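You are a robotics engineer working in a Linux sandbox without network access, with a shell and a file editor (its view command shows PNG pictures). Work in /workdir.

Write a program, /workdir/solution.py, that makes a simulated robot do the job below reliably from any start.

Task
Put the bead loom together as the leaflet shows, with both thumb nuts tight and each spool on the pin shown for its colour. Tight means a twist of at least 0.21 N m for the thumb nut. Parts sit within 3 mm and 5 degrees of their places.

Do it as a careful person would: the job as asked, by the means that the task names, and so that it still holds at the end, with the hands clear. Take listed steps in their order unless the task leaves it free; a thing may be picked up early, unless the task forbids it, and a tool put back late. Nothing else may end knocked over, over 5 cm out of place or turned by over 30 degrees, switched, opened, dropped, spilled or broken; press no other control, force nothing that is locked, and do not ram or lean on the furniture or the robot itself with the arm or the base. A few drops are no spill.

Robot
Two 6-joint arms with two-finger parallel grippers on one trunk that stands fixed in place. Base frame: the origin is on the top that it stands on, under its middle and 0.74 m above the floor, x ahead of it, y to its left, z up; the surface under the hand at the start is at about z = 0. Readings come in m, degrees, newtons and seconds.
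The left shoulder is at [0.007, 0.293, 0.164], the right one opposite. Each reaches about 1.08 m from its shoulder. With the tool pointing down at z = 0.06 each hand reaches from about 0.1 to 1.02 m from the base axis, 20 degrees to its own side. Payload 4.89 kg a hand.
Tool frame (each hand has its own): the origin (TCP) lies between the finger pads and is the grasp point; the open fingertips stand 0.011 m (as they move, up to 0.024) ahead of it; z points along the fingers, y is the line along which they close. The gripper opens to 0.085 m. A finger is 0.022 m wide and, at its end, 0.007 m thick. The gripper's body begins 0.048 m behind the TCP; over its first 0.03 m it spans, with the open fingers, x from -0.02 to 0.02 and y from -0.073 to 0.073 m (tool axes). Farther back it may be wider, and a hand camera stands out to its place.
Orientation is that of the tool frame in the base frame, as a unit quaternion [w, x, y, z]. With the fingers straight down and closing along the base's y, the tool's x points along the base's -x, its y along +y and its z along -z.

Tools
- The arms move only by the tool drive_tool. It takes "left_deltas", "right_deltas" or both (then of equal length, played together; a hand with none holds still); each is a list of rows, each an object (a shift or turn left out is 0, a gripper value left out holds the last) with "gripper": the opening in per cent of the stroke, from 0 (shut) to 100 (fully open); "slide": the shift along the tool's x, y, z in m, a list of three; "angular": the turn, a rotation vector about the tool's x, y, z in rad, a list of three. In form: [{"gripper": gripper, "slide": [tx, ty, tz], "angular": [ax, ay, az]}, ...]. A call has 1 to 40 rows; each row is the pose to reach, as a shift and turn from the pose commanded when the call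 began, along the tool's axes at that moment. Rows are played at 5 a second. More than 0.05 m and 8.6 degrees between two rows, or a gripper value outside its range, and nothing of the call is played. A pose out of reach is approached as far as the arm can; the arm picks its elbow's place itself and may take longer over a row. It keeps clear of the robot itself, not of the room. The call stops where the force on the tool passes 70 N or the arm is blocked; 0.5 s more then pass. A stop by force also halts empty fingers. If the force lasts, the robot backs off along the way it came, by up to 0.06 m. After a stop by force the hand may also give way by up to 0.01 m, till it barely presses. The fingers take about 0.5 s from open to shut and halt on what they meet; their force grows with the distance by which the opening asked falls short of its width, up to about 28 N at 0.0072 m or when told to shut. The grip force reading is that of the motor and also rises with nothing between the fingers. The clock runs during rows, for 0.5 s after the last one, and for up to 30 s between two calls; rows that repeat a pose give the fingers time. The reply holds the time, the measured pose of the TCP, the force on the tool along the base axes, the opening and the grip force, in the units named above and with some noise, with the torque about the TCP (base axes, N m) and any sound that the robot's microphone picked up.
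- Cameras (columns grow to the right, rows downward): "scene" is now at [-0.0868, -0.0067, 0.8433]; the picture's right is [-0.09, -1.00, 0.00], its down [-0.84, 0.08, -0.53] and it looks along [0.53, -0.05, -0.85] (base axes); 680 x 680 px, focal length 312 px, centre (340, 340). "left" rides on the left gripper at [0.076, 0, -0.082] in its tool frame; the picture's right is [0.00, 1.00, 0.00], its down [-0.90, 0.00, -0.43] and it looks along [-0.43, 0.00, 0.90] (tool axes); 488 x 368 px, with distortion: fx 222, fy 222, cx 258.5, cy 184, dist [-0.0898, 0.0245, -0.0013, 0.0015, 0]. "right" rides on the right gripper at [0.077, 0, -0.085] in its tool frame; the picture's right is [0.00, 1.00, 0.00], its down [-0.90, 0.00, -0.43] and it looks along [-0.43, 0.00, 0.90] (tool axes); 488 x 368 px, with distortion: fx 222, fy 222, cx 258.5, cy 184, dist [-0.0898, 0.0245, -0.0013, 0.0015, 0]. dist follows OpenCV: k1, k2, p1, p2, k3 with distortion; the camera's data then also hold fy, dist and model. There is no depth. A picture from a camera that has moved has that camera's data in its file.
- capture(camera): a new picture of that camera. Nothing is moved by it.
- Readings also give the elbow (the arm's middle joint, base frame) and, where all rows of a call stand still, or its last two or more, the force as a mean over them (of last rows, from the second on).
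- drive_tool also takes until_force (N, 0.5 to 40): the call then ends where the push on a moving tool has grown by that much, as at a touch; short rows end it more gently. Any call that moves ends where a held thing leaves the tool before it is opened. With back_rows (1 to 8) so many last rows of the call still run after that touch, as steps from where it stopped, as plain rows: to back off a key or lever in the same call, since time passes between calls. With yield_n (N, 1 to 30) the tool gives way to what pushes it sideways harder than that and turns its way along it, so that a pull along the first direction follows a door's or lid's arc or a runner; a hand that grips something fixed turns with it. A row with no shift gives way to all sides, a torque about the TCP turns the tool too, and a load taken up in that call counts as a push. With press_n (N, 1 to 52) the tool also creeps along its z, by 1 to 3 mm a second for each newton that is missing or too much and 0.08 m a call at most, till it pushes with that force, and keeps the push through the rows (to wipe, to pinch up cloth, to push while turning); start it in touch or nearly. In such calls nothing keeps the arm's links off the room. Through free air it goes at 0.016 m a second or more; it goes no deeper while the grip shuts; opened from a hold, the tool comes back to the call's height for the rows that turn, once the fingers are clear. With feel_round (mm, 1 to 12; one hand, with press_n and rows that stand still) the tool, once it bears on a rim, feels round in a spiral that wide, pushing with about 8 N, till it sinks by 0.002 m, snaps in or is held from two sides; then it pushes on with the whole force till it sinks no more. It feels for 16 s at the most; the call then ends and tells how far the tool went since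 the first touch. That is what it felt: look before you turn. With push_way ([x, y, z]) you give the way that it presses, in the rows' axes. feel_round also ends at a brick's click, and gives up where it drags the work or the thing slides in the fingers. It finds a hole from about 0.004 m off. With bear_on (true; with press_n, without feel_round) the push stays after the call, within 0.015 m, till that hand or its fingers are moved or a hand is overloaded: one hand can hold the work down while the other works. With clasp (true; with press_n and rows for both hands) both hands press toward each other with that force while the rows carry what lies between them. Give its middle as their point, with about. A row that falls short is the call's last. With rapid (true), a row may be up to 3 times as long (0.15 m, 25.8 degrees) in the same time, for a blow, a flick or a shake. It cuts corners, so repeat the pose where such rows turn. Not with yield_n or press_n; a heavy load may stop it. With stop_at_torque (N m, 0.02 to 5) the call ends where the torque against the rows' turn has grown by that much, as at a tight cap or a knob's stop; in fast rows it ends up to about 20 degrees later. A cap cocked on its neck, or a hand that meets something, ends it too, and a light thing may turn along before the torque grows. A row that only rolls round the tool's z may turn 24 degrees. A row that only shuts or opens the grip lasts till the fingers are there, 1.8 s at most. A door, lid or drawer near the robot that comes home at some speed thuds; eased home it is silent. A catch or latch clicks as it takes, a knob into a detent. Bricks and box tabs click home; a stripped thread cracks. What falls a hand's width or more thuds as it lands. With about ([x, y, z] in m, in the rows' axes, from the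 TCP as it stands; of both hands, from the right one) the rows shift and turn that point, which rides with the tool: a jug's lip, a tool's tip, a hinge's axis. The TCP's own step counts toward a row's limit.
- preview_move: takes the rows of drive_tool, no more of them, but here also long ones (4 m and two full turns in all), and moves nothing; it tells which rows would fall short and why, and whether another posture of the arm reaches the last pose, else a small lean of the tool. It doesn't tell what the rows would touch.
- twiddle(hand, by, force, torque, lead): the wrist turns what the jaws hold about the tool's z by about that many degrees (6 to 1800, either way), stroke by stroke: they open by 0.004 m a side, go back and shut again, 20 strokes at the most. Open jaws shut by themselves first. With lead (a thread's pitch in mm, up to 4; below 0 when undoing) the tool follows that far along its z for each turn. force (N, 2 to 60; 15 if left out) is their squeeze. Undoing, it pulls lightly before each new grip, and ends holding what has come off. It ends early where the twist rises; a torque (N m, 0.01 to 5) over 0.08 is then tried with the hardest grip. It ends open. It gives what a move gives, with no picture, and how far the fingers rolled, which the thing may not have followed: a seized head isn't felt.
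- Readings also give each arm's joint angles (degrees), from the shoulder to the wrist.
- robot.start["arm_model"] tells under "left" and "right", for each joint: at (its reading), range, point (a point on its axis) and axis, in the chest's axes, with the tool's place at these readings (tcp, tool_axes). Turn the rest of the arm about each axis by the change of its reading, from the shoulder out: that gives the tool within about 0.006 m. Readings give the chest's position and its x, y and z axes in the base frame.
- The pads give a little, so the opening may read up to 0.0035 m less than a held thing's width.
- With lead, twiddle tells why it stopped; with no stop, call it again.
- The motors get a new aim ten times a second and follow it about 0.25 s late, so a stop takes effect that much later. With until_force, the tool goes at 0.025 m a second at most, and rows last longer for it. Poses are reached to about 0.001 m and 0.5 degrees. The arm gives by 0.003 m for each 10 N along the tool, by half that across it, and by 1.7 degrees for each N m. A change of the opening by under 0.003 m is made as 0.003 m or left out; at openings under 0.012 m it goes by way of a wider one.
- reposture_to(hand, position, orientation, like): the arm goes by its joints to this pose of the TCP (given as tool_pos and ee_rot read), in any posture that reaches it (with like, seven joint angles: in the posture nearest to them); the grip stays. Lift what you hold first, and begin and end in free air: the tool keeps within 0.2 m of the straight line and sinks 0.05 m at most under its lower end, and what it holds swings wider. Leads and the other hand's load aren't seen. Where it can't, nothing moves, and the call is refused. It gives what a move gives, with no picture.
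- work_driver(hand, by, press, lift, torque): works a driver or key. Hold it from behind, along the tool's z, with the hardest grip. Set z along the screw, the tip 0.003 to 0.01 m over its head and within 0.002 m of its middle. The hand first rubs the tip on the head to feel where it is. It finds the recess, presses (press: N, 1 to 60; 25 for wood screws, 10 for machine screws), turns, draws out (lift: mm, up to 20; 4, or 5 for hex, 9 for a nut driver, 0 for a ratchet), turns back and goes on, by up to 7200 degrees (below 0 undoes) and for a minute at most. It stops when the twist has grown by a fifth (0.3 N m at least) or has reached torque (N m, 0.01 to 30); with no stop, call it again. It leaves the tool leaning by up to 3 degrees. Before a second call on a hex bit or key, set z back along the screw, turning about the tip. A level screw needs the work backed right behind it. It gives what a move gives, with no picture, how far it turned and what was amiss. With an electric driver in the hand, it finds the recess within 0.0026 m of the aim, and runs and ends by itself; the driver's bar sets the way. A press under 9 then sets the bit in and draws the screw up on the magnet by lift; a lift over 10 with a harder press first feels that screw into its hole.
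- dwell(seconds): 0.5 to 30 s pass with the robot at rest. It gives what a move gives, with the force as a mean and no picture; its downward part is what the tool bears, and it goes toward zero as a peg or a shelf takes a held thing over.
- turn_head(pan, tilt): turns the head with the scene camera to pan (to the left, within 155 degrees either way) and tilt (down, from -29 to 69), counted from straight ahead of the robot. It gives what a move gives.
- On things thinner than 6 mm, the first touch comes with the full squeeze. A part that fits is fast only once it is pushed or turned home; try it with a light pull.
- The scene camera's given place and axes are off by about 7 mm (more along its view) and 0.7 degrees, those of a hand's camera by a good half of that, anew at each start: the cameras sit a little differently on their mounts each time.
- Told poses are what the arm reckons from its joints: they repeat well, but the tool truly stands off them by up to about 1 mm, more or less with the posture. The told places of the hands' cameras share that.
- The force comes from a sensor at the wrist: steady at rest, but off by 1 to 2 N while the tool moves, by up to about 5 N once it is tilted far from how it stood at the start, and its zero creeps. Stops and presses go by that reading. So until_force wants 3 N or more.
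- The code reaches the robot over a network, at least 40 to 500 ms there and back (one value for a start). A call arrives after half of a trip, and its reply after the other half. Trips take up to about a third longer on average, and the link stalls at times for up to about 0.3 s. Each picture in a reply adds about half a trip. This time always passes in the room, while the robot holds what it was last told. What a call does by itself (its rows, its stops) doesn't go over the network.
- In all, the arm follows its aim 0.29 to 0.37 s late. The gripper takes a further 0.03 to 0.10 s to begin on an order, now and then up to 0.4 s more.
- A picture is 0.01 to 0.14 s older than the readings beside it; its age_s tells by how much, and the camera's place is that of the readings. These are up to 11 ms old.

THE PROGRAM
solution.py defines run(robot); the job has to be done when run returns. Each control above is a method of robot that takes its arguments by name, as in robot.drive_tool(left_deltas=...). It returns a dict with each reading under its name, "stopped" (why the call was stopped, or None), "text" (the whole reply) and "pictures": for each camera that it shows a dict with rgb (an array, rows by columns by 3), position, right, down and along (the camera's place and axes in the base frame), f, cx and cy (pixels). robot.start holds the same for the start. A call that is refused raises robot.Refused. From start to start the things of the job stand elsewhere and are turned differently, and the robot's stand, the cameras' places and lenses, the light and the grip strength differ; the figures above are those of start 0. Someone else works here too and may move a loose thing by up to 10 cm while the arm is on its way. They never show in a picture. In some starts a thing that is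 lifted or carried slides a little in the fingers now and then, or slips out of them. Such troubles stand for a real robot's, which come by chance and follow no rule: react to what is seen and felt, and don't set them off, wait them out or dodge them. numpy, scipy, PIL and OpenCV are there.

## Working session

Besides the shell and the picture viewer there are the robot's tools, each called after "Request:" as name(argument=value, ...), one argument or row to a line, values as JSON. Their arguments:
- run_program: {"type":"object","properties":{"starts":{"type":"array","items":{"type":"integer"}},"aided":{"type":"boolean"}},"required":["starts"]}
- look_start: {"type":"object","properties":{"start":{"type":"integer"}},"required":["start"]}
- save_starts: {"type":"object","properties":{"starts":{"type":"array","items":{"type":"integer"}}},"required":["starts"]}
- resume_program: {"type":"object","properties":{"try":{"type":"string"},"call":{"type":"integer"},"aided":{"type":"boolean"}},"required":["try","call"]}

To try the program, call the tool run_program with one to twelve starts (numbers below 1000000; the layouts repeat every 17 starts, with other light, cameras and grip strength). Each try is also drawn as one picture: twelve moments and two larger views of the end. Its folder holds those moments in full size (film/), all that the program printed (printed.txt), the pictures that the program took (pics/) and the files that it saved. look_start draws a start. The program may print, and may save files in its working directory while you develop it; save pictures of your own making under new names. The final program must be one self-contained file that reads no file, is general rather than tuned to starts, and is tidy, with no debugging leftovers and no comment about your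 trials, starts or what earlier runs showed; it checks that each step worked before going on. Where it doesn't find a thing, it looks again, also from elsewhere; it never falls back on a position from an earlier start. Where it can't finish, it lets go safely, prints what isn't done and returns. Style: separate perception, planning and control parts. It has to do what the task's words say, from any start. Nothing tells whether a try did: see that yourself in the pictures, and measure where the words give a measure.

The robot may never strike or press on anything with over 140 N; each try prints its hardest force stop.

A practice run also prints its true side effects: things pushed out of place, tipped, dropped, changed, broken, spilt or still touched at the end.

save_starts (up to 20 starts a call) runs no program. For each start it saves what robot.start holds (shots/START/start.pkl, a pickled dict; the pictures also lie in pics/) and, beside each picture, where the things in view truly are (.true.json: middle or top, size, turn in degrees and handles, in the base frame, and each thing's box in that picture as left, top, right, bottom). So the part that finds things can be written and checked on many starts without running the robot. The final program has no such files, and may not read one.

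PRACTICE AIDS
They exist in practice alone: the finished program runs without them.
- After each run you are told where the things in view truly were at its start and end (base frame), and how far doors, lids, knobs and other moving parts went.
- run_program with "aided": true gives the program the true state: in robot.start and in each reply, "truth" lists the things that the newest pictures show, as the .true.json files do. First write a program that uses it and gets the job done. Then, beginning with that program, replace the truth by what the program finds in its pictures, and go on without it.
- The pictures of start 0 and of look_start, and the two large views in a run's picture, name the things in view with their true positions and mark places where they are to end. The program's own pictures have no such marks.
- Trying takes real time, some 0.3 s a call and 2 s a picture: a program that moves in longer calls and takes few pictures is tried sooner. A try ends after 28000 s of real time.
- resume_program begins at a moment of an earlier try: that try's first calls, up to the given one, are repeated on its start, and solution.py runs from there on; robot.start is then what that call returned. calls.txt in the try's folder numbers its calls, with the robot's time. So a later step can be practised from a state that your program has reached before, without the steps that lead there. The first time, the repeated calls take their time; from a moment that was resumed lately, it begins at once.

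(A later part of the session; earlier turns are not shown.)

```bash
cd /workdir; cat src/d_search.py
```

```text
# ======================================================================================================
# Perception: searching the pictures for things
# ======================================================================================================

CELL = 4 * MM
CHART = np.stack(np.meshgrid(np.arange(0.0, 0.68, CELL), np.arange(-0.64, 0.64, CELL), indexing="ij"), -1)
KIT = ("frame", "frame", "red", "blue", "dish", "roller", "roller", "comb", "comb", "nut", "nut")
# The telltale material of each kind of part, the size of its patch, and how many such patches are worth a closer look.
MARKS = {"frame": ("walnut", 0.085, 3), "nut": ("black", 0.028, 4), "roller": ("black", 0.022, 8), "comb": ("brass", 0.05, 4),
         "red": ("red", 0.03, 3), "blue": ("blue", 0.03, 4), "dish": ("china", 0.045, 4)}
SPOOL_DRAWINGS = ((-0.05, 0.134), (-0.095, 0.052))
LYING = spread((8, 8, 0.1), (0.05, 0.05, 4))
SETTLING = spread((5, 5, 3), (12, 12, 10))
NUDGED = spread((2, 2, 0.2), (0.05, 0.05, 1))
PLAY = spread((0.7, 0.7, 0.3), (0.2, 0.2, 1))
GRIPPED = spread((1, 0.4, 1.2), (0.4, 1.5, 0.4))

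Fit = namedtuple("Fit", "share count doubt body")


def from_shoulders(points):
    return np.hypot(points[..., 0] - 0.06, np.abs(points[..., 1]) - 0.42)


def in_work_area(points):
    x, y = points[..., 0], np.abs(points[..., 1])
    return (x > 0.05) & (x < 0.6) & (y < 0.58) & (from_shoulders(points) > 0.09) & (np.hypot(x, y) > 0.11)


def relief(bodies):
    """The height of what lies uppermost in each cell of the chart, with rims and thin things left out."""
    sky = np.array([0.3, 0.0, 30.0])
    rays = unit(np.dstack([CHART, np.zeros(CHART.shape[:2])]).reshape(-1, 3) - sky)
    heights = sky[2] + cast(sky, rays, [body for body in bodies if body.kind != "leaflet"])[0] * rays[:, 2]
    return cv2.erode(np.maximum(heights, 0).reshape(CHART.shape[:2]), np.ones((3, 3)))


def perches(bodies):
    """For each cell of the chart, the height at which a part would lie across the cheeks of a frame; zero away from them."""
    heights = np.zeros(CHART.shape[:2])
    for frame in (body for body in bodies if body.kind == "frame" and body.pose[2, 2] > 0.99):
        x, y, _ = np.moveaxis(carry(inverse(frame.pose), np.dstack([CHART, heights])), -1, 0)
        heights[(np.abs(x - 0.024) < 0.05) & (np.abs(y) < 0.085)] = frame.pose[2, 3] + CHEEK_TOP * MM
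    return heights


def cell_of(points):
    index = np.clip(np.round((points[..., :2] - CHART[0, 0]) / CELL), 0, np.subtract(CHART.shape[:2], 1)).astype(int)
    return index[..., 0], index[..., 1]


class Survey:
    """A view at half size, beside what it should show if only the known bodies were there."""

    def __init__(self, view, known):
        height, width = view.image.shape[:2]
        self.view, self.size = view, (height // 2, width // 2)
        self.rays = view.rays(np.stack(np.meshgrid(np.arange(0.5, width, 2), np.arange(0.5, height, 2)), -1))
        self.tints = tint(cv2.resize(view.image, self.size[::-1], interpolation=cv2.INTER_AREA))
        self.range, self.material = np.full(self.size, 99.0, np.float32), np.zeros(self.size, np.uint8)
        self.add(list(known) + view.blockers)
        self.inside = in_work_area(view.pose[:3, 3] + self.range[..., None] * self.rays.reshape(*self.size, 3))

    def add(self, bodies):
        reach, material, _ = (a.reshape(self.size) for a in cast(self.view.pose[:3, 3], self.rays, bodies))
        self.material, self.range = np.where(reach < self.range, material, self.material), np.minimum(reach, self.range)

    def shows(self, *names):
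        """Where one of these materials is expected, give or take a pixel."""
        return cv2.dilate(np.isin(self.material, [MATERIALS.index(n) for n in names]).astype(np.uint8), np.ones((3, 3))) > 0

    def likelihoods(self):
        """The log-likelihood of each material, with the colour cast and the shadows taken out."""
        off = self.tints - TINTS[self.material]
        ground = self.inside & (self.material <= MATERIALS.index("pine"))
        colour_cast = np.median(off[ground], 0) if ground.any() else np.zeros(3, np.float32)
        off -= colour_cast
        plain = (ground & (np.linalg.norm(off[..., 1:], axis=2) < 0.25)).astype(np.float32)
        around = cv2.GaussianBlur(off[..., 0] * plain, (0, 0), 12) / (cv2.GaussianBlur(plain, (0, 0), 12) + 1e-4)
        light = np.clip(128 + 100 * np.where(plain > 0, off[..., 0], around), 0, 255).astype(np.uint8)
        even = self.tints - colour_cast
        even[..., 0] -= (cv2.medianBlur(light, 35) - 128.0) / 100

        def likelihood(mean, scatter):
            return -5.5 * np.log1p(np.sum(((even - np.float32(mean)) / np.float32(scatter)) ** 2, -1) / 8) - np.log(np.prod(scatter))

        return np.stack([np.max([likelihood(*look) for look in {LOOKS[name], GLOSSY_LOOKS[name]}], 0) for name in MATERIALS], -1)

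    def evidence(self):
        """For each pixel and material, from -1 to 1, whether that material explains it better than the known bodies do."""
        expected = np.stack([self.shows(name) for name in MATERIALS], -1)
        gain = np.tanh((self.likelihoods - np.where(expected, self.likelihoods, -99).max(-1, keepdims=True)) / 4)
        return gain * ~self.shows("robot", "paper")[..., None]

    def cells(self, points):
        """The pixels that show the points, as an index, and whether each point is in plain sight."""
        pixels = self.view.project(points)
        column, row = np.moveaxis(np.clip((pixels + 0.5) / 2, 0, np.array(self.size[::-1]) - 1).astype(int), -1, 0)
        unhidden = np.linalg.norm(points - self.view.pose[:3, 3], axis=-1) < self.range[row, column] + 8 * MM
        return (row, column), self.view.contains(pixels, 1) & unhidden


def chart(surveys, images, height):
    """The mean of the images as seen from above, on a level at that height; not-a-number pixels are left out."""
    total, count = np.zeros(CHART.shape[:2], np.float32), np.full(CHART.shape[:2], 0.5, np.float32)
    for survey, image in zip(surveys, images):
        index, seen = survey.cells(np.dstack([CHART, np.full(CHART.shape[:2], height)]))
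        seen &= np.isfinite(image[index])
        total, count = total + np.where(seen, image[index], 0), count + seen
    return (total / count).astype(np.float32)


def best_rectangle(values, size, yaws, allowed):
    """The flat pose at which a rectangle's rim best parts high values inside it from low ones outside."""
    half = int(np.hypot(*size) / 2 / CELL) + 6
    offsets = np.stack(np.meshgrid(*[np.arange(-half, half + 1) * CELL] * 2, indexing="ij"), -1)
    best = -np.inf, None
    for yaw in yaws:
        beyond = np.max(np.abs(offsets @ turn(Z, yaw)[:2, :2]) - np.divide(size, 2), -1)
        inner, outer = (beyond < 0) & (beyond > -0.02), (beyond > 0) & (beyond < 0.012)
        scores = cv2.filter2D(values, -1, inner / inner.sum() - outer / outer.sum(), borderType=cv2.BORDER_CONSTANT)
        index = np.unravel_index(np.argmax(np.where(allowed, scores, -np.inf)), scores.shape)
        best = max(best, (scores[index], flat_pose(*CHART[index], 0, yaw)), key=lambda entry: entry[0])
    return best[1]


def colourfulness(survey):
    """From -1 for the grey table to 1 for wood."""
    warmth = survey.tints[..., 1] + survey.tints[..., 2]
    grey = np.percentile(warmth[survey.inside & (survey.material == 0)], 20)
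    return np.clip((warmth - grey - 0.2) / 0.12, -1, 1)


def find_boards(surveys):
    wood = chart(surveys, map(colourfulness, surveys), BOARD_TOP * MM)
    return [Body("board", best_rectangle(wood, (0.24, 0.22), range(45, 135, 3), side * CHART[..., 1] > 0.15), board_shape(side))
            for side in (1, -1)]


def find_bed(surveys, boards):
    """The bed's outline; which way round it lies is still open."""
    wood = chart(surveys, map(colourfulness, surveys), BED_TOP * MM)
    wood[relief(boards) > MM] = -0.5
    return Body("bed", best_rectangle(wood, (0.344, 0.12), range(0, 180, 3), in_work_area(CHART)))


def on_leaflet(across, up):
    """Points of the leaflet's printed face: across from its middle towards the viewer's right, and up from its foot."""
    across, up = np.broadcast_arrays(across, up)
    return np.stack([0.5 * up, -across, 6.5 * MM + 0.865 * up], -1)


def find_leaflet(surveys):
    """The leaflet, by its white margin along the foot and up both sides."""
    along, up = np.linspace(-0.2, 0.2, 16), np.linspace(0.01, 0.12, 16)
    inside = np.array([on_leaflet(along, 0.004), on_leaflet(-0.205, up), on_leaflet(0.205, up)])
    outside = np.array([on_leaflet(along, -0.007), on_leaflet(-0.217, up), on_leaflet(0.217, up)])
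    shifts = np.stack(np.meshgrid(np.arange(0.3, 0.62, CELL), np.arange(-0.2, 0.2, 1.5 * CELL), [0.0]), -1).reshape(-1, 1, 1, 3)
    best = -np.inf, None
    for yaw in range(-6, 7, 2):
        total, count = 0.0, 4.0
        for survey in surveys:
            if survey.view.contains(survey.view.project(np.array([0.45, 0.0, 0.0]))):
                (inner, inner_seen), (outer, outer_seen) = (survey.cells(carry(turn(Z, yaw), p) + shifts) for p in (inside, outside))
                step = np.tanh((survey.tints[..., 0][inner] - survey.tints[..., 0][outer]) / 0.06)
                step = np.where(colourfulness(survey)[inner] < 0.9, step, np.minimum(step, 0))
                total, count = total + np.sum(step * inner_seen * outer_seen, 2), count + np.sum(inner_seen & outer_seen, 2)
        scores = (total / count) @ (2, 1, 1)
        best = max(best, (scores.max(), flat_pose(*shifts[scores.argmax(), 0, 0], yaw)), key=lambda entry: entry[0])
    return Body("leaflet", best[1])


def read_spool_order(views, leaflet):
    """The spools' colours from left to right, with the dish in front, as the leaflet draws them; None if unclear."""
    vote = 0.0
    for view, (across, up) in itertools.product(views, SPOOL_DRAWINGS):
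        grid = np.meshgrid(across + np.arange(-0.03, 0.03, MM), up + np.arange(-0.012, 0.012, MM))
        points = carry(leaflet.pose, on_leaflet(*grid))
        eye, pixels = view.pose[:3, 3], view.project(points)
        if view.contains(pixels).all() and np.all(cast(eye, unit(points[::4, ::4].reshape(-1, 3) - eye), view.blockers)[2] < 0):
            redness = cv2.blur(tint(sample(view.image, pixels))[..., 2], (5, 5))
            if np.ptp(redness) > 0.6:
                vote += np.sign(grid[0].flat[redness.argmin()] - grid[0].flat[redness.argmax()])
    return None if abs(vote) < 2 else ("red", "blue") if vote > 0 else ("blue", "red")


def turn_bed_right(views, bed, others):
    """Of the two ways round, keeps the one whose ring the pictures show."""
    def shown(pose):
        outlines = [Outline(view, Body("ring", pose), [bed.moved(pose), *others]) for view in views]
        for outline in outlines:
            outline.search(2.5)
        return support(outlines)[0]
    bed.pose = max((bed.pose, bed.pose @ turn(Z, 180)), key=shown)


def facing_points(body, eye):
    """Points spread evenly over the side of a body that faces the eye, their materials, and the area each stands for."""
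    size = body.shape.bounds[1] - body.shape.bounds[0]
    spacing = np.sqrt(size @ np.roll(size, 1) / 200)
    ahead = unit(body.middle - eye)
    across = unit(np.cross(ahead, (0.6, 0.8, 0.0)))
    steps = np.arange(-body.radius, body.radius, spacing)
    targets = body.middle + steps[:, None, None] * across + steps[:, None] * np.cross(ahead, across)
    rays = unit(targets.reshape(-1, 3) - eye)
    reach, material, owner = cast(eye, rays, [body])
    return (eye + reach[:, None] * rays)[owner == 0], material[owner == 0], spacing ** 2


def weigh(body, shifts, surveys, evidence):
    """For each shift of a body, the evidence summed over its visible area in all views; and the sum of its magnitude."""
    total, area = np.zeros(len(shifts)), np.zeros(len(shifts))
    for survey, gains in zip(surveys, evidence):
        if survey.view.contains(survey.view.project(body.middle), -25):
            points, material, share = facing_points(body, survey.view.pose[:3, 3])
            index, seen = survey.cells(points + shifts[:, None])
            votes = share * gains[(*index, material)] * seen
            total, area = total + votes.sum(1), area + np.abs(votes).sum(1)
    return total, area


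def likely_places(kind, surveys, evidence, ground):
    """Places at which a blob of the kind's telltale material stands out, the clearest first."""
    name, size, count = MARKS[kind]
    material = MATERIALS.index(name)
    marks = [np.maximum(gains[..., material], 0) * np.exp((survey.likelihoods[..., material] - survey.likelihoods.max(-1)) / 3)
             for survey, gains in zip(surveys, evidence)]
    values = np.maximum(*(chart(surveys, marks, ground + height) for height in (0.006, 0.022)))
    values = cv2.GaussianBlur(values, (0, 0), size / 4 / CELL) - cv2.GaussianBlur(values, (0, 0), size / 1.5 / CELL)
    values *= in_work_area(CHART)
    places, least = [], max(0.01, 0.2 * values.max())
    while len(places) < count and values.max() > least:
        places.append(CHART[np.unravel_index(np.argmax(values), values.shape)])
        values[np.linalg.norm(CHART - places[-1], axis=2) < size] = 0
    return places


def resting(kind, orientation, place, ground):
    """A body that lies turned like this on a level, with its middle over the place."""
    body = Body(kind, orientation)
    return body.moved(shift(*(place[:2] - body.middle[:2]), ground - body.bottom) @ orientation)


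def guess_near(kind, place, way, surveys, evidence, ground):
    """The body near the place that lies this way and best explains the evidence, with its score."""
    steps = np.arange(-6, 7) * (Body(kind, np.eye(4)).radius / 9 if kind != "roller" else 2 * MM)
    grid = np.stack(np.meshgrid(steps, steps), -1).reshape(-1, 2)
    options = []
    for yaw in np.arange(0, way.yaw_span or 1, 8 if kind in ("roller", "comb") else 20):
        orientation = turn(Z, yaw) @ way.turn
        centre = place + (0.052 * orientation[:2, 1] if kind == "roller" else 0)
        body = resting(kind, orientation, centre, 0.0)
        skin = carry(body.pose, body.shape.skin[::5])
        shifts = np.c_[grid, np.max(ground[cell_of(skin[:, :2] + grid[:, None])] - skin[:, 2], 1).clip(0)]
        totals, _ = weigh(body, shifts, surveys, evidence)
        options.append((totals.max() * (1 - way.doubt), body.moved(shift(*shifts[totals.argmax()]) @ body.pose), way))
    return max(options, key=lambda option: option[0])


def about_middle(body, rotation):
    return body.moved(shift(*body.middle) @ rotation @ shift(*-body.middle) @ body.pose)


def levelled(body, known):
    """The body in the nearest of its ways to lie, on what is under it; None if that is not close."""
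    poses = body.pose @ np.array(SYMMETRIES[body.kind])
    up = max((pose[:3, :3] @ way.turn[2, :3] for pose in poses for way in RESTS[body.kind]), key=lambda way_up: way_up[2])
    level = about_middle(body, rest(up, 0, 0).turn)
    drop = cast(body.middle, -Z[None], known)[0][0] - (level.middle[2] - level.bottom)
    return level.moved(raised(level.pose, -drop)) if abs(drop) < 0.005 else None


def rim_contrasts(dish, views, known):
    """For each view that shows the upper face of a dish, how much brighter it is at the rim than farther in."""
    face = dish.pose @ shift(0, 0, 0.02 * (dish.pose[2, 2] > 0))
    spokes = carry(face, np.array([[spin[:3, 0] * radius * MM for radius in (23, 22, 21, 18.5, 17)] for spin in spins(Z, 15)]))
    contrasts = []
    for view in views:
        eye, pixels = view.pose[:3, 3], view.project(spokes)
        unhidden = cast(eye, unit(spokes[:, 1] - eye), known + view.blockers)[0] > np.linalg.norm(spokes[:, 1] - eye, axis=1)
        brightness = tint(sample(view.image, pixels))[view.contains(pixels).all(1) & unhidden, :, 0]
        if len(brightness) > 10:
            contrasts.append(np.median(brightness[:, :3].max(1) - brightness[:, 3:].mean(1)))
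    return contrasts


def unlikeliness(body, known):
    """A charge for a pose in which a body hangs in the air or sinks into the table."""
    afloat = min([body.bottom] + [body.gap(other, 0.02) for other in known])
    return 15 * max(afloat - 3 * MM, 0) + (body.bottom < -3 * MM)


def settle(body, views, known, reaches=(6, 4, 2.5, 1.5)):
    """Fits a loose body as lying level; or as leaning or turned over, if that is clearly better. Returns the support."""
    known = [other for other in known if other is not body]

    def fitted(trial, widths, doubt, wider=()):
        fit(views, [loosened(trial, widths)], known, reaches=wider + reaches)
        return Fit(*support(fit(views, [loosened(trial, widths)], known, reaches=reaches[-3:])), doubt, trial)

    def overturned(option):
        return about_middle(option.body, turn(option.body.pose[:3, 0], 180))

    def either_way_up(option):
        if body.kind != "nut":
            return option
        twin = fitted(overturned(option), PLAY, option.doubt)
        return twin if (twin.share - 0.35) * twin.count > 1.15 * (option.share - 0.35) * option.count + 5 else option

    margin = 0.05 + 0.2 / max(1, sum(view.contains(view.project(body.middle)) for view in views))
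    level = levelled(body, known)
    options = [either_way_up(fitted(level, LYING, 0.0))] if level else []
    if level is None or np.linalg.norm(difference(body.pose, level.pose) / spread(0.5, 0.5)) > 1:
        options.append(fitted(body.moved(body.pose), LYING, margin / 2))
    flat = max(options, key=lambda option: option.share)
    for wider in [(), (14, 11, 9, 7)][:1 + (flat.share < 0.6 and body.kind == "frame")]:
        options.append(fitted(body.moved(flat.body.pose), SETTLING, flat.doubt + margin, wider))
    best = max(options, key=lambda option: option.share - option.doubt - unlikeliness(option.body, known))
    if level is None or best is not options[0]:
        best = either_way_up(best)
    over = overturned(best)
    if body.kind == "dish" and abs(over.pose[2, 2]) > 0.7:
        contrasts = rim_contrasts(over, views, known)
        if max(contrasts, default=0) > 0.07 if over.pose[2, 2] > 0 else len(contrasts) > 1 and max(contrasts) < 0.035:
            best = fitted(over, PLAY, 0.0)
    body.pose = best.body.pose
    return best.share, best.count


def find_part(kind, surveys, known):
    """The part of that kind which best explains what the known bodies leave unexplained; None if there is none."""
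    evidence, views = [survey.evidence() for survey in surveys], [survey.view for survey in surveys]
    ground, floor = relief(known), relief([body for body in known if body.kind in ("bed", "board")])
    best_merit, best = 0.0, None
    for level, ways in ((ground, RESTS[kind][:1]), (ground, RESTS[kind][1:]), (perches(known), RESTS[kind][:2])):
        places = likely_places(kind, surveys, evidence, level)
        guesses = [guess_near(kind, place, way, surveys, evidence, level) for place in places for way in ways]
        tried = []
        for score, body, way in sorted(guesses, key=lambda guess: -guess[0]):
            if score <= 0 or len(tried) == 5 or any(way is w and np.linalg.norm(body.middle - m) < 0.01 for m, w in tried):
                continue
            tried.append((body.middle, way))
            share, count = settle(body, views, known)
            (total,), (weight,) = weigh(body, np.zeros((1, 3)), surveys, evidence)
            merit = (share - way.doubt + 0.25 * max(total / (weight + 1e-9) - 0.6, 0) * (share < 0.5)) * count / (count + 20)
            buried = body.middle[2] < floor[cell_of(body.middle)] or any(b.kind == "leaflet" and body.gap(b, MM) < -4 * MM for b in known)
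            if total > 0.2 * weight and merit > max(best_merit, 0.42) and not buried:
                best_merit, best = merit, body
            if best_merit > 0.78:
                break
        if best_merit > 0.66:
            break
    return best


def locate_held(body, view, tool, known):
    """Finds out whether a part has slid down the pads that hold it, or turned between them. Returns whether it fits.

    One picture tells less about a small part than the grip does, so its pose is only changed for a clear reason.
    """
    pads, downward = tool @ shift(0, 0, 0.012), unit(tool[2, 1] * tool[:3, 1] - Z)

    def refined(trial, doubt):
        share, count = support(fit([view], [loosened(trial, GRIPPED, pads)], known, reaches=(4, 2.5, 1.5, 1.5)))
        return share - doubt, count, trial

    share, count, best = max((refined(body.moved(shift(*(slip * downward)) @ body.pose), 0.07 * (slip > 0))
                              for slip in (0, 0.003, 0.006, 0.009)), key=lambda option: option[0])
    slip = (best.middle - body.middle) @ downward
    pose = best.pose if count > 200 else shift(*(slip * downward * (slip > 0.002))) @ body.pose
    if share < 0.5:
        turned = body.moved(body.pose)
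        fit([view], [loosened(turned, spread((6, 0.4, 6), (0.4, 12, 0.4)), pads)], known, reaches=(20, 14, 9, 6, 4))
        other_share, other_count, _ = refined(turned, 0.0)
        if other_share * other_count / (other_count + 15) > 0.62:
            share, pose = other_share, turned.pose
    body.pose = pose
    return share > 0.22 or count < 60


def glance(body, views, known, reach=3):
    """The support for a body where it is believed to be, give or take a little."""
    trial = body.moved(body.pose)
    others = [b for b in known if b is not body]
    return support(fit(views, [loosened(trial, spread((2, 2, 1), 1))], others, reaches=(2 * reach, reach, 1.5)))


class Scene:
    """What is known to be where."""

    def __init__(self, views, mounts):
        surveys = [Survey(view, []) for view in views]
        self.boards, self.leaflet, self.parts = find_boards(surveys), find_leaflet(surveys), []
        self.bed = find_bed(surveys, self.boards)
        fit(views, [loosened(b, LYING) for b in (*self.boards, self.bed)], self.visible, mounts, reaches=(12, 10, 6, 4))
        turn_bed_right(views, self.bed, self.boards)
        fit(views, [loosened(self.leaflet, spread((10, 20, 0.1), (0.05, 0.05, 3)))], self.visible, reaches=(10, 6, 4))
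        outlines = fit(views, [loosened(b, LYING) for b in self.visible], (), mounts, reaches=(4, 2.5, 1.5, 1.5))
        spool_order = read_spool_order(views, self.leaflet)
        self.sure = spool_order is not None and support([o for o in outlines if o.body is self.bed])[0] > 0.45
        self.steps = leaflet_steps(self.bed, spool_order or ())
        self.seats = [seat for step in self.steps for seat in step]

    @property
    def visible(self):
        return [self.bed, *self.boards, self.leaflet, *self.parts]

    @property
    def missing(self):
        kinds = list(KIT)
        for part in self.parts:
            kinds.remove(part.kind)
        return kinds

    def loose(self, kind):
        return [part for part in self.parts if part.kind == kind and all(seat.part is not part for seat in self.seats)]

    def search(self, views):
        """Looks for all parts whose place is unknown."""
        surveys = [Survey(view, self.visible) for view in views] if self.missing else []
        for kind in self.missing:
            part = find_part(kind, surveys, self.visible)
            if part:
                self.parts.append(part)
                for survey in surveys:
                    survey.add([part])

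    def reseat(self):
        """Lets the seated parts go along with the bed."""
        for seat in self.seats:
            if seat.part:
                seat.part.pose = seat.pose

    def refit_loom(self, views, others=(), reaches=(6, 4, 2.5, 1.5, 1.5)):
        """Refits the bed with its frames as one. Returns whether they are still about where they were."""
        self.reseat()
        members = [self.bed] + [frame.part for frame in self.steps[0] if frame.part]
        loom, known = joined(members), [body for body in (*self.visible, *others) if body not in members]
        share, count = support(fit(views, [loosened(loom, NUDGED)], known, reaches=reaches))
        if share < 0.4 and count > 30:
            return False
        self.bed.pose = loom.pose
        self.reseat()
        return True

    def track(self, views, seat, others=()):
        """Refits the loom, and then the frame that bears the seat. Returns whether they are there."""
        there = self.refit_loom(views, others)
        if there and seat.host.kind == "frame":
            fit(views, [loosened(seat.host.part, PLAY)], [*self.visible, *others], reaches=(2.5, 1.5, 1.5))
        return there

    def confirm(self, part, views):
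        """Refits a loose part, and lets the last view have the last word. Returns whether the part is there."""
        trial, others = part.moved(part.pose), [body for body in self.visible if body is not part]
        share, count = settle(trial, views, others, reaches=(10, 6, 3, 1.5))
        if count < 30:
            return True
        last = trial.moved(trial.pose)
        last_share, last_count = support(fit(views[-1:], [loosened(last, PLAY)], others, reaches=(2, 1.5)))
        edge_on = part.kind == "comb" and part.pose[2, 2] > 0.8
        there = share > (0.38 if edge_on else 0.45) and (last_share > 0.28 or last_count < 30 or edge_on)
        if there:
            part.pose = (last if last_share > 0.28 else trial).pose
        return there

    def sits(self, part, seat, views, least=0.45):
        """Whether the views show the part in the seat, with at least that support; None if they hardly show the place."""
        trial = part.moved(seat.pose)
        share, count = settle(trial, views, [body for body in self.visible if body is not part], reaches=(5, 3, 2, 1.5))
        return bool(share > least and seat.holds(trial)) if count > 40 else None

    def refind_bed(self, views):
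        """Follows the bed if it has been pushed a little, and searches for it if it has gone farther."""
        if self.refit_loom(views) or self.refit_loom(views, reaches=(20, 14, 9, 6, 4, 2.5, 1.5)):
            return
        bed = find_bed([Survey(view, [self.leaflet]) for view in views], self.boards)
        fit(views, [loosened(bed, LYING)], self.boards, reaches=(12, 10, 6, 4))
        if bed.pose[:3, 0] @ self.bed.pose[:3, 0] < 0:
            bed.pose = bed.pose @ turn(Z, 180)
        before, self.bed.pose = self.bed.pose, bed.pose
        if not self.refit_loom(views):
            self.bed.pose = before
            self.reseat()

    def fill_seats(self, views):
        """Finds out which of the parts that count as loose are in fact seated."""
        for seat in self.seats:
            if seat.part is None and seat.host.part:
                near = [part for part in self.loose(seat.kind) if np.linalg.norm(seat.offset(part)) < 0.02]
                seat.part = next((part for part in near if self.sits(part, seat, views)), None)
        self.reseat()

    def revise(self, views, place=None):
        """Checks the seats, forgets the loose parts that the views show to be gone, and searches for what is missing.

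        If the views are aimed at a place, what is believed to lie there is searched for afresh in any case.
        """
        if not views:
            return
        self.refind_bed(views)
        for seat in self.seats:
            fastened = seat.tight or any(other.part for other in self.seats if other.host is seat)
            if seat.part and not fastened and self.sits(seat.part, seat, views, 0.3) is False:
                seat.part = None
        self.fill_seats(views)
        fit(views, [loosened(board, NUDGED) for board in self.boards], self.visible)
        glances = [(part, *glance(part, views, self.visible)) for kind in RESTS for part in self.loose(kind)]
        doubted = [(part, share * (count > 30)) for part, share, count in glances
                   if count > 60 and share < 0.58 or place is not None and np.linalg.norm((part.middle - place)[:2]) < 0.012]
        for part, _ in doubted:
            self.parts.remove(part)
        self.search(views)
        for part, share in doubted:
            if share > 0.42 and part.kind in self.missing:
                self.parts.append(part)
        self.fill_seats(views)
```

```bash
cd /workdir; cat src/g_job.py; ls dev; ls runs | tail -30
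```

```text
# ======================================================================================================
# Control: looking, taking, setting down and screwing
# ======================================================================================================

# Where an arm looks at first: the target, counted outward on its own side, the distance and the hand's yaw.
STATIONS = (((0.28, 0.05), 0.35, 0), ((0.29, 0.33), 0.30, 75), ((0.31, 0.31), 0.26, 10), ((0.26, 0.10), 0.30, -85),
            ((0.26, 0.31), 0.29, -145))
UNSEEN = [Body("leaflet", shift(0.36, y, 0)) for y in (-0.1, 0.1)] + [
    Body("clutter", np.eye(4), Shape(50).box((0, 600), (-600, 600), (0, 80), "table"))]
OVER_LEAFLET, ROUNDS, TRIES = 0.31, 80, 12
SQUEEZE, NUT_HEIGHT, NUT_WIDTH, STROKE_ANGLE, LEAST_TWIST = 0.011, 0.016, 0.0276, 33, 0.21


class Worker:
    """The two arms at work in the scene, one at a time while the other is parked."""

    def __init__(self, robot):
        self.link = Link(robot)
        self.arms = [Arm(self.link, side) for side in SIDES]
        self.active, self.scene = self.arms[1], None

    def other(self, arm):
        return self.arms[arm is self.arms[0]]

    def nearest_arms(self, place):
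        return sorted(self.arms, key=lambda arm: -arm.outward * place[1])

    def space(self, arm, parked=True):
        other = self.other(arm)
        pose = other.park if parked else other.pose
        things, low, high = UNSEEN, (-0.15, -0.58, -1), (0.56, 0.58, 0.66)
        if self.scene:
            things, (left, right) = self.scene.visible, (board.pose[1, 3] for board in self.scene.boards)
            low, high = (-0.15, min(right - 0.3, -0.58), -1), (0.58, max(left + 0.28, 0.58), 0.66)
        things = things + [arm.collar, other.collar, hand_at(pose, STROKE)] + ([other.held] if other.load else [])
        return Space(arm.chain, things, other.chain.links(pose) or [], np.array([low, high]))

    def travel(self, arm, goal, opening=None, beyond=()):
        """Brings the hand to the goal, provided that the robot can get there and on through the poses beyond."""
        other = self.other(arm)
        if goal is not arm.park and not other.load and mismatch(other.pose, other.park) > 0.01:
            self.travel(other, other.park)
        space = self.space(arm, parked=False)
        legs = space.route(arm.aim, goal, (arm.opening, arm.opening if opening is None else opening), arm.load)
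        if legs is None and goal is arm.park:  # A hand may have brought its load to a place that is too narrow for the usual gap.
            legs, opening = space.route(arm.aim, goal, (arm.opening, arm.opening), arm.load, 0.01), None
        if legs is None or not arm.reaches([*legs[0], *legs[1], *legs[2], *beyond]):
            raise Mishap(f"the {arm.side} arm finds no way")
        arm.follow(legs, opening)

    def look(self, arm):
        return arm.look([a.shoulder for a in self.arms] + [self.other(arm).hand])

    def look_from(self, arm, poses):
        views = []
        for pose in poses:
            with contextlib.suppress(Mishap):
                self.travel(arm, pose, STROKE)
                views.append(self.look(arm))
        return views

    def survey(self, sidestep=0.0):
        """Pictures of the leaflet and of the whole work area."""
        views = []
        for arm in self.arms:
            poses = [looking_at(np.array([x + sidestep / 2, (y + sidestep) * arm.outward, 0]), span, yaw * arm.outward, -8)
                     for (x, y), span, yaw in STATIONS]
            if arm.side == "left":
                poses.insert(0, looking_at(np.array([0.5, sidestep, 0.08]), 0.33, 0, 20))
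            views += self.look_from(arm, poses)
        return views

    def look_round(self, arm, place):
        """Pictures of a place from three sides."""
        target, space = np.array([place[0], place[1], 0.02]), self.space(arm)
        poses = [pose for pose in (space.viewpoint(target, 0.26, yaw) for yaw in (-110, 0, 110)) if pose is not None]
        spins_wanted = [arm.chain.posture(pose)[5] for pose in poses]
        order = np.argsort(spins_wanted)
        return self.look_from(arm, [poses[i] for i in (order if arm.chain.posture(arm.aim)[5] < 0 else order[::-1])])

    def look_across(self, arm, part, tool):
        """A close picture of a part from the side that the tool's own camera misses, if there is room for one."""
        space, yaw, spin = self.space(arm), heading(tool[:3, 1]), arm.chain.posture(tool)[5]
        poses = [pose for pose in (space.viewpoint(part.middle, 0.22, yaw + half, (10, -5)) for half in (0, 180)) if pose is not None]
        return self.look_from(arm, sorted(poses, key=lambda pose: abs(arm.chain.posture(pose)[5] - spin / 2))[:1])

    def take(self, arm, part, transfer):
        """Goes to a part, makes sure of its place, grips and lifts it."""
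        grasp, hold = transfer.grasp, transfer.take
        self.active, part.pose = arm, hold.body.pose
        arm.shunned.append(hold.tool)
        views = self.look_across(arm, part, hold.tool)
        share, count = glance(part, views, self.scene.visible, 4)
        if share < 0.3 and count > 60:
            raise Mishap(f"the {part.name} is not where it was", part.middle)
        self.travel(arm, withdrawn(hold.tool, STANDOFF), hold.opening, beyond=[hold.tool, raised(hold.tool, LIFT)])
        if not self.scene.confirm(part, views + [self.look(arm)]):
            raise Mishap(f"the {part.name} is not where it was", part.middle)
        hold = self.space(arm).around(part).hold(part, grasp, LIFT)
        if hold is None:
            raise Mishap(f"there is no room to grip the {part.name} that way")
        arm.slide(arm.allowing_for_sag(withdrawn(hold.tool, STANDOFF - 0.008)), hold.opening)
        if arm.feel_to(hold.tool, 5, 4 * MM) > 3 * MM:
            arm.slide(withdrawn(hold.tool, STANDOFF))
            raise Mishap(f"the fingers met something on the way to the {part.name}", part.middle)
        if part.height < THIN:  # The tips have to touch the ground, or they may ride up over the part's edge.
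            arm.feel_to(raised(hold.tool, -0.009), 3, 0.8 * MM)
        arm.grip(grasp.width - SQUEEZE)
        self.scene.parts.remove(part)
        in_hand = inverse(nudged(grasp.tool, difference(hold.tool, arm.pose) * (1, 0, 1, 0, 1, 0)))
        arm.load, arm.grip_width = part.moved(in_hand), grasp.width
        if not arm.holding:
            self.let_go(arm, hold.opening)
            raise Mishap(f"the grip missed the {part.name}", part.middle)
        aside = self.space(arm).way_out([arm.hand, arm.held])
        if aside.any():
            arm.slide(raised(arm.aim, SKIM))
            arm.feel_to(shift(*aside) @ arm.pose, 5, 3 * MM)
        arm.slide(raised(arm.aim, LIFT), step=0.01)

    def hand_over(self, giver, given, transfer):
        """Brings the load to a hold in mid air, where the other hand takes it."""
        taker, grasp = self.other(giver), transfer.grasp
        self.travel(giver, given.tool)
        tool = giver.held.pose @ grasp.tool
        self.travel(taker, withdrawn(tool, PARTING), transfer.take.opening, beyond=[tool])
        taker.slide(taker.allowing_for_sag(withdrawn(tool, 0.03)), step=0.015)
        if giver.holding and taker.feel_to(tool, 4, 3 * MM) < 3 * MM:
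            taker.grip(grasp.width - SQUEEZE)
            taker.load, taker.grip_width = giver.load.moved(inverse(grasp.tool)), grasp.width
        self.active, free, opening = (taker, giver, given.opening) if taker.holding else (giver, taker, transfer.take.opening)
        free.load = None
        free.grip(opening)
        free.slide(withdrawn(free.aim, PARTING), step=0.015)
        self.travel(free, free.park)
        if self.active is giver:
            raise Mishap("the other hand did not get hold of the part", giver.held.middle)

    def let_go(self, arm, opening):
        """Opens the fingers and draws them back; the part is taken to stay where it is."""
        part, arm.load = arm.held, None
        self.scene.parts.append(part)
        arm.grip(opening)
        arm.slide(withdrawn(arm.aim, STANDOFF), step=0.015)
        return part

    def sight(self, arm, seat):
        """Finds, in one picture, where the seat is and how the part lies in the fingers; a comb shows only its edge there."""
        view, held = self.look(arm), arm.held
        if not arm.holding:
            raise Mishap(f"the {held.name} slipped out", held.middle)
        if held.kind != "comb" and not locate_held(held, view, arm.pose, self.scene.visible):
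            raise Mishap(f"the {held.name} lies oddly in the fingers", held.middle)
        arm.load.pose = inverse(arm.pose) @ held.pose
        if seat.host and not self.scene.track([view], seat, [held]):
            raise Mishap("the bed is not where it was", self.scene.bed.middle)

    def lower(self, arm, goal, depth):
        """Comes down on a pose, feeling for the way in over the last depth. Returns by how much it stays too high."""
        arm.slide(arm.allowing_for_sag(raised(goal, depth + 0.012)), step=0.006)
        arm.feel_to(raised(goal, -0.007), 4, 1.2 * MM)
        if arm.pose[2, 3] - goal[2, 3] > 0.0015 and depth:
            arm.press_down(6, 14)
        return arm.pose[2, 3] - goal[2, 3]

    def put(self, arm, hold, seat):
        """Sets the load down in its seat, turned as planned, and lets go."""
        variant = inverse(seat.pose) @ hold.body.pose

        def goal():
            return seat.pose @ variant @ inverse(arm.load.pose)

        self.travel(arm, raised(goal(), seat.depth + HOVER))
        for _ in range(3):
            self.sight(arm, seat)
            if self.space(arm).room(hand_at(goal(), arm.opening), TIGHT) <= 0:
                raise Mishap(f"the {seat.name} has slid too far in the fingers")
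            if self.lower(arm, goal(), seat.depth) > (0 if seat.thread else seat.slack) and seat.host:
                arm.press_down(5, 2, feel_round=4)
                self.sight(arm, seat)
            if not arm.holding:
                raise Mishap(f"the {seat.name} slipped out", arm.held.middle)
            if seat.offset(arm.held)[2] < seat.slack:
                return self.let_go(arm, hold.opening)
            arm.slide(raised(arm.aim, goal()[2, 3] + seat.depth + HOVER - arm.pose[2, 3]), step=0.006)
        raise Mishap(f"the {seat.name} does not go in", seat.pose[:3, 3])

    def lay_aside(self, arm):
        """Sets the load down in a free place."""
        held, space = arm.held, self.space(arm)
        grasp = Grasp(inverse(arm.load.pose), arm.grip_width, 0)
        for seat in itertools.chain(*stopovers(held, self.scene.visible)):
            hold = space.best_hold(held.moved(seat.pose), grasp, HOVER, 25)
            if hold and space.route(arm.aim, raised(hold.tool, HOVER), (arm.opening, arm.opening), arm.load):
                return self.put(arm, hold, seat)
        raise Mishap(f"there is no place to lay the {held.name} down")

    def drag(self, arm, part, tool, way):
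        """Draws a part over the ground, through the given shifts, with the shut fingertips on its top."""
        self.active = arm
        self.travel(arm, withdrawn(tool, STANDOFF), 0)
        arm.slide(withdrawn(tool, 0.015))
        if arm.feel_to(withdrawn(tool, -0.005), 3, 1.2 * MM) > 1.5 * MM:
            arm.play([arm.aim] * 3 + thinned(arm.aim, [shift(*step) @ arm.aim for step in way[1:]], 4 * MM, 5), press_n=6, push_way=arm.downward)
            part.pose = shift(*way[-1]) @ part.pose
        arm.slide(withdrawn(raised(arm.aim, 0.003), STANDOFF), step=0.015)

    def spin_down(self, arm, seated):
        """Runs a nut down towards that pose with the shut fingertips on its top, a whole turn of the wrist at a time."""
        space = self.space(arm).without(*(part for part in self.scene.parts if part.kind == "nut"))
        point = seated[:3, 3] + (NUT_HEIGHT + tip_reach(0)) * Z
        swing = arm.chain.posture(hand_pose(point))[0]
        sweep = [hand_pose(point, swing + spin) for spin in np.linspace(165, -165, 16)]
        free = [space.room(hand, TIGHT) >= TIGHT and space.elbow_room(hand.pose, [hand], SELF_GAP) >= SELF_GAP
                for hand in (hand_at(pose, 0) for pose in sweep)]
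        runs = [[pose for pose, _ in run] for ok, run in itertools.groupby(zip(sweep, free), lambda entry: entry[1]) if ok]
        sweep = max(runs, key=len, default=[])
        if len(sweep) < 4:
            return
        self.travel(arm, raised(sweep[0], 0.06), 0)
        arm.slide(raised(sweep[0], THREAD * MM + 0.004))
        heights = []
        for _ in range(180 // len(sweep)):
            arm.feel_to(raised(sweep[0], -0.002), 3, 1.0 * MM)
            level = arm.aim[2, 3] - point[2]
            arm.play([raised(pose, level) for pose in sweep[:1] + sweep], press_n=5)
            heights.append(arm.pose[2, 3] - point[2])
            arm.slide(raised(arm.aim, 0.004))
            if len(heights) > 2 and heights[-3] - heights[-1] < 0.035 * MM * len(sweep):
                break
            arm.move([raised(pose, heights[-1] + 0.003) for pose in sweep[::-1]])
        arm.slide(raised(arm.aim, 0.055))

    def wring(self, arm, middle):
        """One stroke on a nut, while bearing down so that the bed stays put. Returns the greatest steady twist."""
        arm.slide(middle @ turn(Z, -STROKE_ANGLE / 2))
        idle, level = arm.reading("torque")[2], arm.pose[2, 3]
        arm.grip(0)
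        twists, turned = [0.0], 0
        while abs(arm.opening - NUT_WIDTH) < 0.003 and turned < STROKE_ANGLE and twists[-1] < 2 * LEAST_TWIST:
            step = min(3 if twists[-1] > 0.07 else 6, STROKE_ANGLE - turned)
            stopped = arm.play([arm.aim @ turn(Z, step * share) for share in (1 / 3, 2 / 3, 1)], press_n=9)
            if stopped or arm.pose[2, 3] < level - 0.0045:
                break
            twists.append(arm.reading("torque")[2] - idle)
            turned += step
        arm.grip(NUT_WIDTH + 0.009)
        arm.aim = arm.pose
        return max(twists) if turned else None

    def tighten(self, arm, seated):
        """Turns a nut in short strokes, with the fingers in line with the bed, till it has stood the twist in two grips.

        The margin asked for shrinks if the fingers keep slipping on the nut. Returns the twist that it stood.
        """
        point = seated[:3, 3] + (0.006 + tip_reach(NUT_WIDTH)) * Z
        middle = min((hand_pose(point, heading(self.scene.bed.pose[:3, 1]) + half) for half in (0, 180)),
                     key=lambda pose: abs(arm.chain.posture(pose)[5]))
        self.travel(arm, withdrawn(middle, 0.06), NUT_WIDTH + 0.009)
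        arm.slide(withdrawn(middle, 0.02))
        if arm.feel_to(middle, 5, 3 * MM) > 3 * MM:
            arm.slide(withdrawn(middle, 0.06))
            raise Mishap("the fingers met something on the way to a nut", point)
        twists, tight = [0.0], False
        for _ in range(90):
            twists.append(self.wring(arm, middle))
            if twists[-1] is None:
                break
            stiff = sum(twist > 0.15 for twist in twists)
            tight = sorted(twists)[-2] > LEAST_TWIST + max(0.12 - 0.01 * stiff, 0.03)
            if tight or stiff > 14:
                break
        arm.slide(middle)
        arm.slide(withdrawn(middle, 0.06))
        if not tight:
            raise Mishap("a nut does not come tight", point)
        return sorted(twists)[-2]


# ======================================================================================================
# The job
# ======================================================================================================

class Job(Worker):
    """Works through the leaflet's steps, and looks afresh after whatever goes wrong."""

    def __init__(self, robot):
        super().__init__(robot)
        self.reviewed, self.lost = np.zeros(3), set()

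    def draw_back(self, arm):
        """Raises the hand above the leaflet's top edge, behind which it may hang, and only then brings it nearer."""
        if arm.aim[2, 3] < OVER_LEAFLET - MM:
            arm.slide(raised(arm.aim, OVER_LEAFLET - arm.aim[2, 3]))
        place = arm.aim[:3, 3]
        ready = shift(*(np.clip(place, (0.36, -0.45, 0), (0.39, 0.45, 1)) - place)) @ arm.aim
        postures = np.linspace(arm.chain.posture(arm.aim), arm.chain.posture(ready), 12)
        arm.follow([[arm.chain.pose(posture) for posture in postures]], STROKE)

    def get_bearings(self):
        for arm in self.arms:
            with contextlib.suppress(Mishap):
                self.draw_back(arm)
        views = []
        for sidestep in (0.0, 0.04, -0.04):
            views += self.survey(sidestep)
            scene = Scene(views, [arm.mount for arm in self.arms]) if len(views) > 3 else None
            if scene and scene.sure:
                scene.search(views)
                scene.fill_seats(views)
                self.scene = scene
                return
        raise Mishap("the bed or the leaflet cannot be made out")

    def review(self, place):
        """Looks at a place from all round, with the arm in use unless the place is far over on the other side."""
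        arm = self.active if self.active.outward * place[1] > -0.12 else self.other(self.active)
        self.scene.revise(self.look_round(arm, place), place)
        self.reviewed = place

    def look_for(self, seat):
        """Looks all over, from several places if need be, for a part that suits the seat; gives it up as lost otherwise."""
        for sidestep in (0.0, 0.05, -0.05):
            self.scene.revise(self.survey(sidestep))
            if seat.part or self.scene.loose(seat.kind):
                return
        self.lost.add(seat.kind)

    def part_for(self, seat):
        """Of the loose parts of the seat's kind, the one on its side."""
        side = np.sign(seat.pose[1, 3] - self.scene.bed.pose[1, 3])
        return max(self.scene.loose(seat.kind), key=lambda part: side * part.middle[1])

    def move_part(self, part, seats):
        """Brings a part into one of the seats with one hand. Returns the part and the seat, or None if no grasp suits both."""
        options = []
        for arm in self.nearest_arms(part.middle):
            if not options or options[0][0] > 3:
                transfer = plan_transfer(self.space(arm), part, seats, arm.shunned)
                options += [(transfer.cost + 2 * len(options), arm, transfer)] if transfer else []
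        if not options:
            return None
        _, arm, transfer = min(options, key=lambda option: option[0])
        self.take(arm, part, transfer)
        return self.put(arm, transfer.put, transfer.seat), transfer.seat

    def turn_over(self, part, seats):
        """Brings a part into one of the seats by way of both hands. Returns the same."""
        for arm in self.nearest_arms(part.middle):
            transfers = plan_handover([self.space(arm), self.space(self.other(arm))], part, seats, arm.shunned)
            if transfers:
                first, second = transfers
                self.take(arm, part, first)
                self.hand_over(arm, first.put, second)
                return self.put(self.active, second.put, second.seat), second.seat
        return None

    def draw_out(self, part):
        """Drags a part out of a cramped place and looks where it has got to. Returns whether there was a way."""
        for arm in self.nearest_arms(part.middle):
            drag = plan_drag(self.space(arm), part)
            if drag:
                self.drag(arm, part, *drag)
                self.review(part.middle)
                return True
        return False

    def fetch(self, part, seat):
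        """Brings a part into its seat; or, where no grasp suits both places, to a place from which one will."""
        moved = self.move_part(part, [seat])
        if moved:
            return self.check(self.active, *moved)
        if np.linalg.norm((part.middle - self.reviewed)[:2]) > 0.04:
            return self.review(part.middle)
        for seats in stopovers(part, self.scene.visible):
            if self.move_part(part, seats) or self.turn_over(part, seats):
                return None
        if not self.draw_out(part):
            raise Mishap(f"the {part.name} cannot be gripped where it lies", part.middle)
        return None

    def check(self, arm, part, seat):
        """Makes sure from two sides that a part which was just let go sits in its seat."""
        views = [self.look(arm)] + self.look_across(arm, part, arm.pose)
        self.scene.track(views, seat)
        if not self.scene.sits(part, seat, views):
            raise Mishap(f"the {part.name} did not stay as it was set down", part.middle)
        seat.part = part
        self.scene.reseat()
        for each in self.arms:
            each.shunned.clear()

    def screw_on(self, seat):
        arm, nut = self.active, seat.part.moved(raised(seat.pose, -seat.thread))
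        self.spin_down(arm, nut.pose)
        others = [body for body in self.scene.visible if body is not seat.part]
        fit([self.look(arm)], [loosened(nut, spread((2, 2, 1), 0.1))], others, reaches=(6, 4, 2, 1.5))
        twist = self.tighten(arm, shift(*nut.pose[:2, 3], seat.pose[2, 3] - seat.thread))
        print(f"The {seat.name} is tight at {twist:.2f} N m.")
        seat.tight = True
        self.scene.refit_loom([self.look(arm)])

    def fill(self, seat):
        seat.tries += 1
        if seat.part is None and not self.scene.loose(seat.kind):
            self.look_for(seat)
        elif seat.part is None:
            self.fetch(self.part_for(seat), seat)
        if seat.part and seat.thread:
            self.screw_on(seat)

    def empty_hand(self, arm):
        """Gets rid of the load after a mishap: on the table if it is still held."""
        for _ in range(2):
            if arm.holding:
                with contextlib.suppress(Mishap):
                    self.lay_aside(arm)
        if arm.holding:
            arm.feel_to(raised(arm.pose, -arm.held.bottom - 0.005), 4, 3 * MM)
            self.let_go(arm, arm.opening + 0.01)
        arm.load = None

    def recover(self, mishap):
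        print(f"Trying again: {mishap}.")
        with contextlib.suppress(Mishap):
            self.empty_hand(self.active)
            if mishap.place is None:
                self.travel(self.active, self.active.park)
        if mishap.place is not None:
            self.review(mishap.place)

    def next_seat(self):
        """Of the first step that is still open, the seat that is handiest for the arm in use; None if none is left."""
        def handiness(seat):
            parts = self.scene.loose(seat.kind) if KIT.count(seat.kind) == 1 else []
            return self.active.outward * (parts[0].middle[1] if parts else seat.pose[1, 3])

        for step in self.scene.steps:
            seats = [seat for seat in step if not seat.done and seat.tries < TRIES and seat.host.part
                     and (seat.part or seat.kind not in self.lost or self.scene.loose(seat.kind))]
            if seats:
                return max(seats, key=handiness)
        return None

    def assemble(self):
        inspected = False
        for _ in range(ROUNDS):
            seat = self.next_seat()
            if seat is None and inspected:
                return
            inspected = seat is None
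            try:
                if seat:
                    self.fill(seat)
                else:
                    self.review(self.scene.bed.middle)
            except Mishap as mishap:
                self.recover(mishap)

    def stand_clear(self):
        for arm in self.arms:
            with contextlib.suppress(Mishap):
                self.empty_hand(arm)
                if mismatch(arm.pose, arm.park) > 0.01:
                    self.travel(arm, arm.park, STROKE)


def run(robot):
    job = Job(robot)
    try:
        job.get_bearings()
        job.assemble()
    except Exception as trouble:  # Whatever it is, the hands have to let go and get clear.
        print(f"Giving up: {trouble}.")
    job.stand_clear()
    undone = [seat.name for seat in job.scene.seats if not seat.done] if job.scene else ["the whole loom"]
    print("Not done: " + ", ".join(undone) if undone else "The loom is put together.")
all8.sh
base.py
build.sh
cal1.pkl
cal1.py
cal1r.pkl
data.py
ed.py
endpics.py
exp1.py
exp2.py
exp3.py
exp4.py
exp5.py
expcommon.py
final.py
final2.py
gt.pkl
held.py
last.sh
lib.py
looks.py
meas1.py
meas2.py
meas3.py
mos.py
names.py
opt.py
opt2.py
opt3.py
opt4.py
opt5.py
ov.sh
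pics.py
raw.sh
see.py
slides.py
t16.py
t30.py
t31.py
t32.py
t40.py
t41.py
t42.py
t43.py
t44.py
t45.py
t8.py
torq.py
tr.sh
trace.py
wr.sh
031_start144
031_start145
031_start146
031_start147
031_start148
031_start149
033_start145
033_start150
033_start151
033_start152
033_start153
033_start154
033_start155
033_start156
033_start157
033_start158
033_start159
033_start160
034_start159
035_start159
036_start159
037_start159
038_start161
038_start162
038_start163
038_start164
038_start165
038_start166
038_start167
038_start168
```

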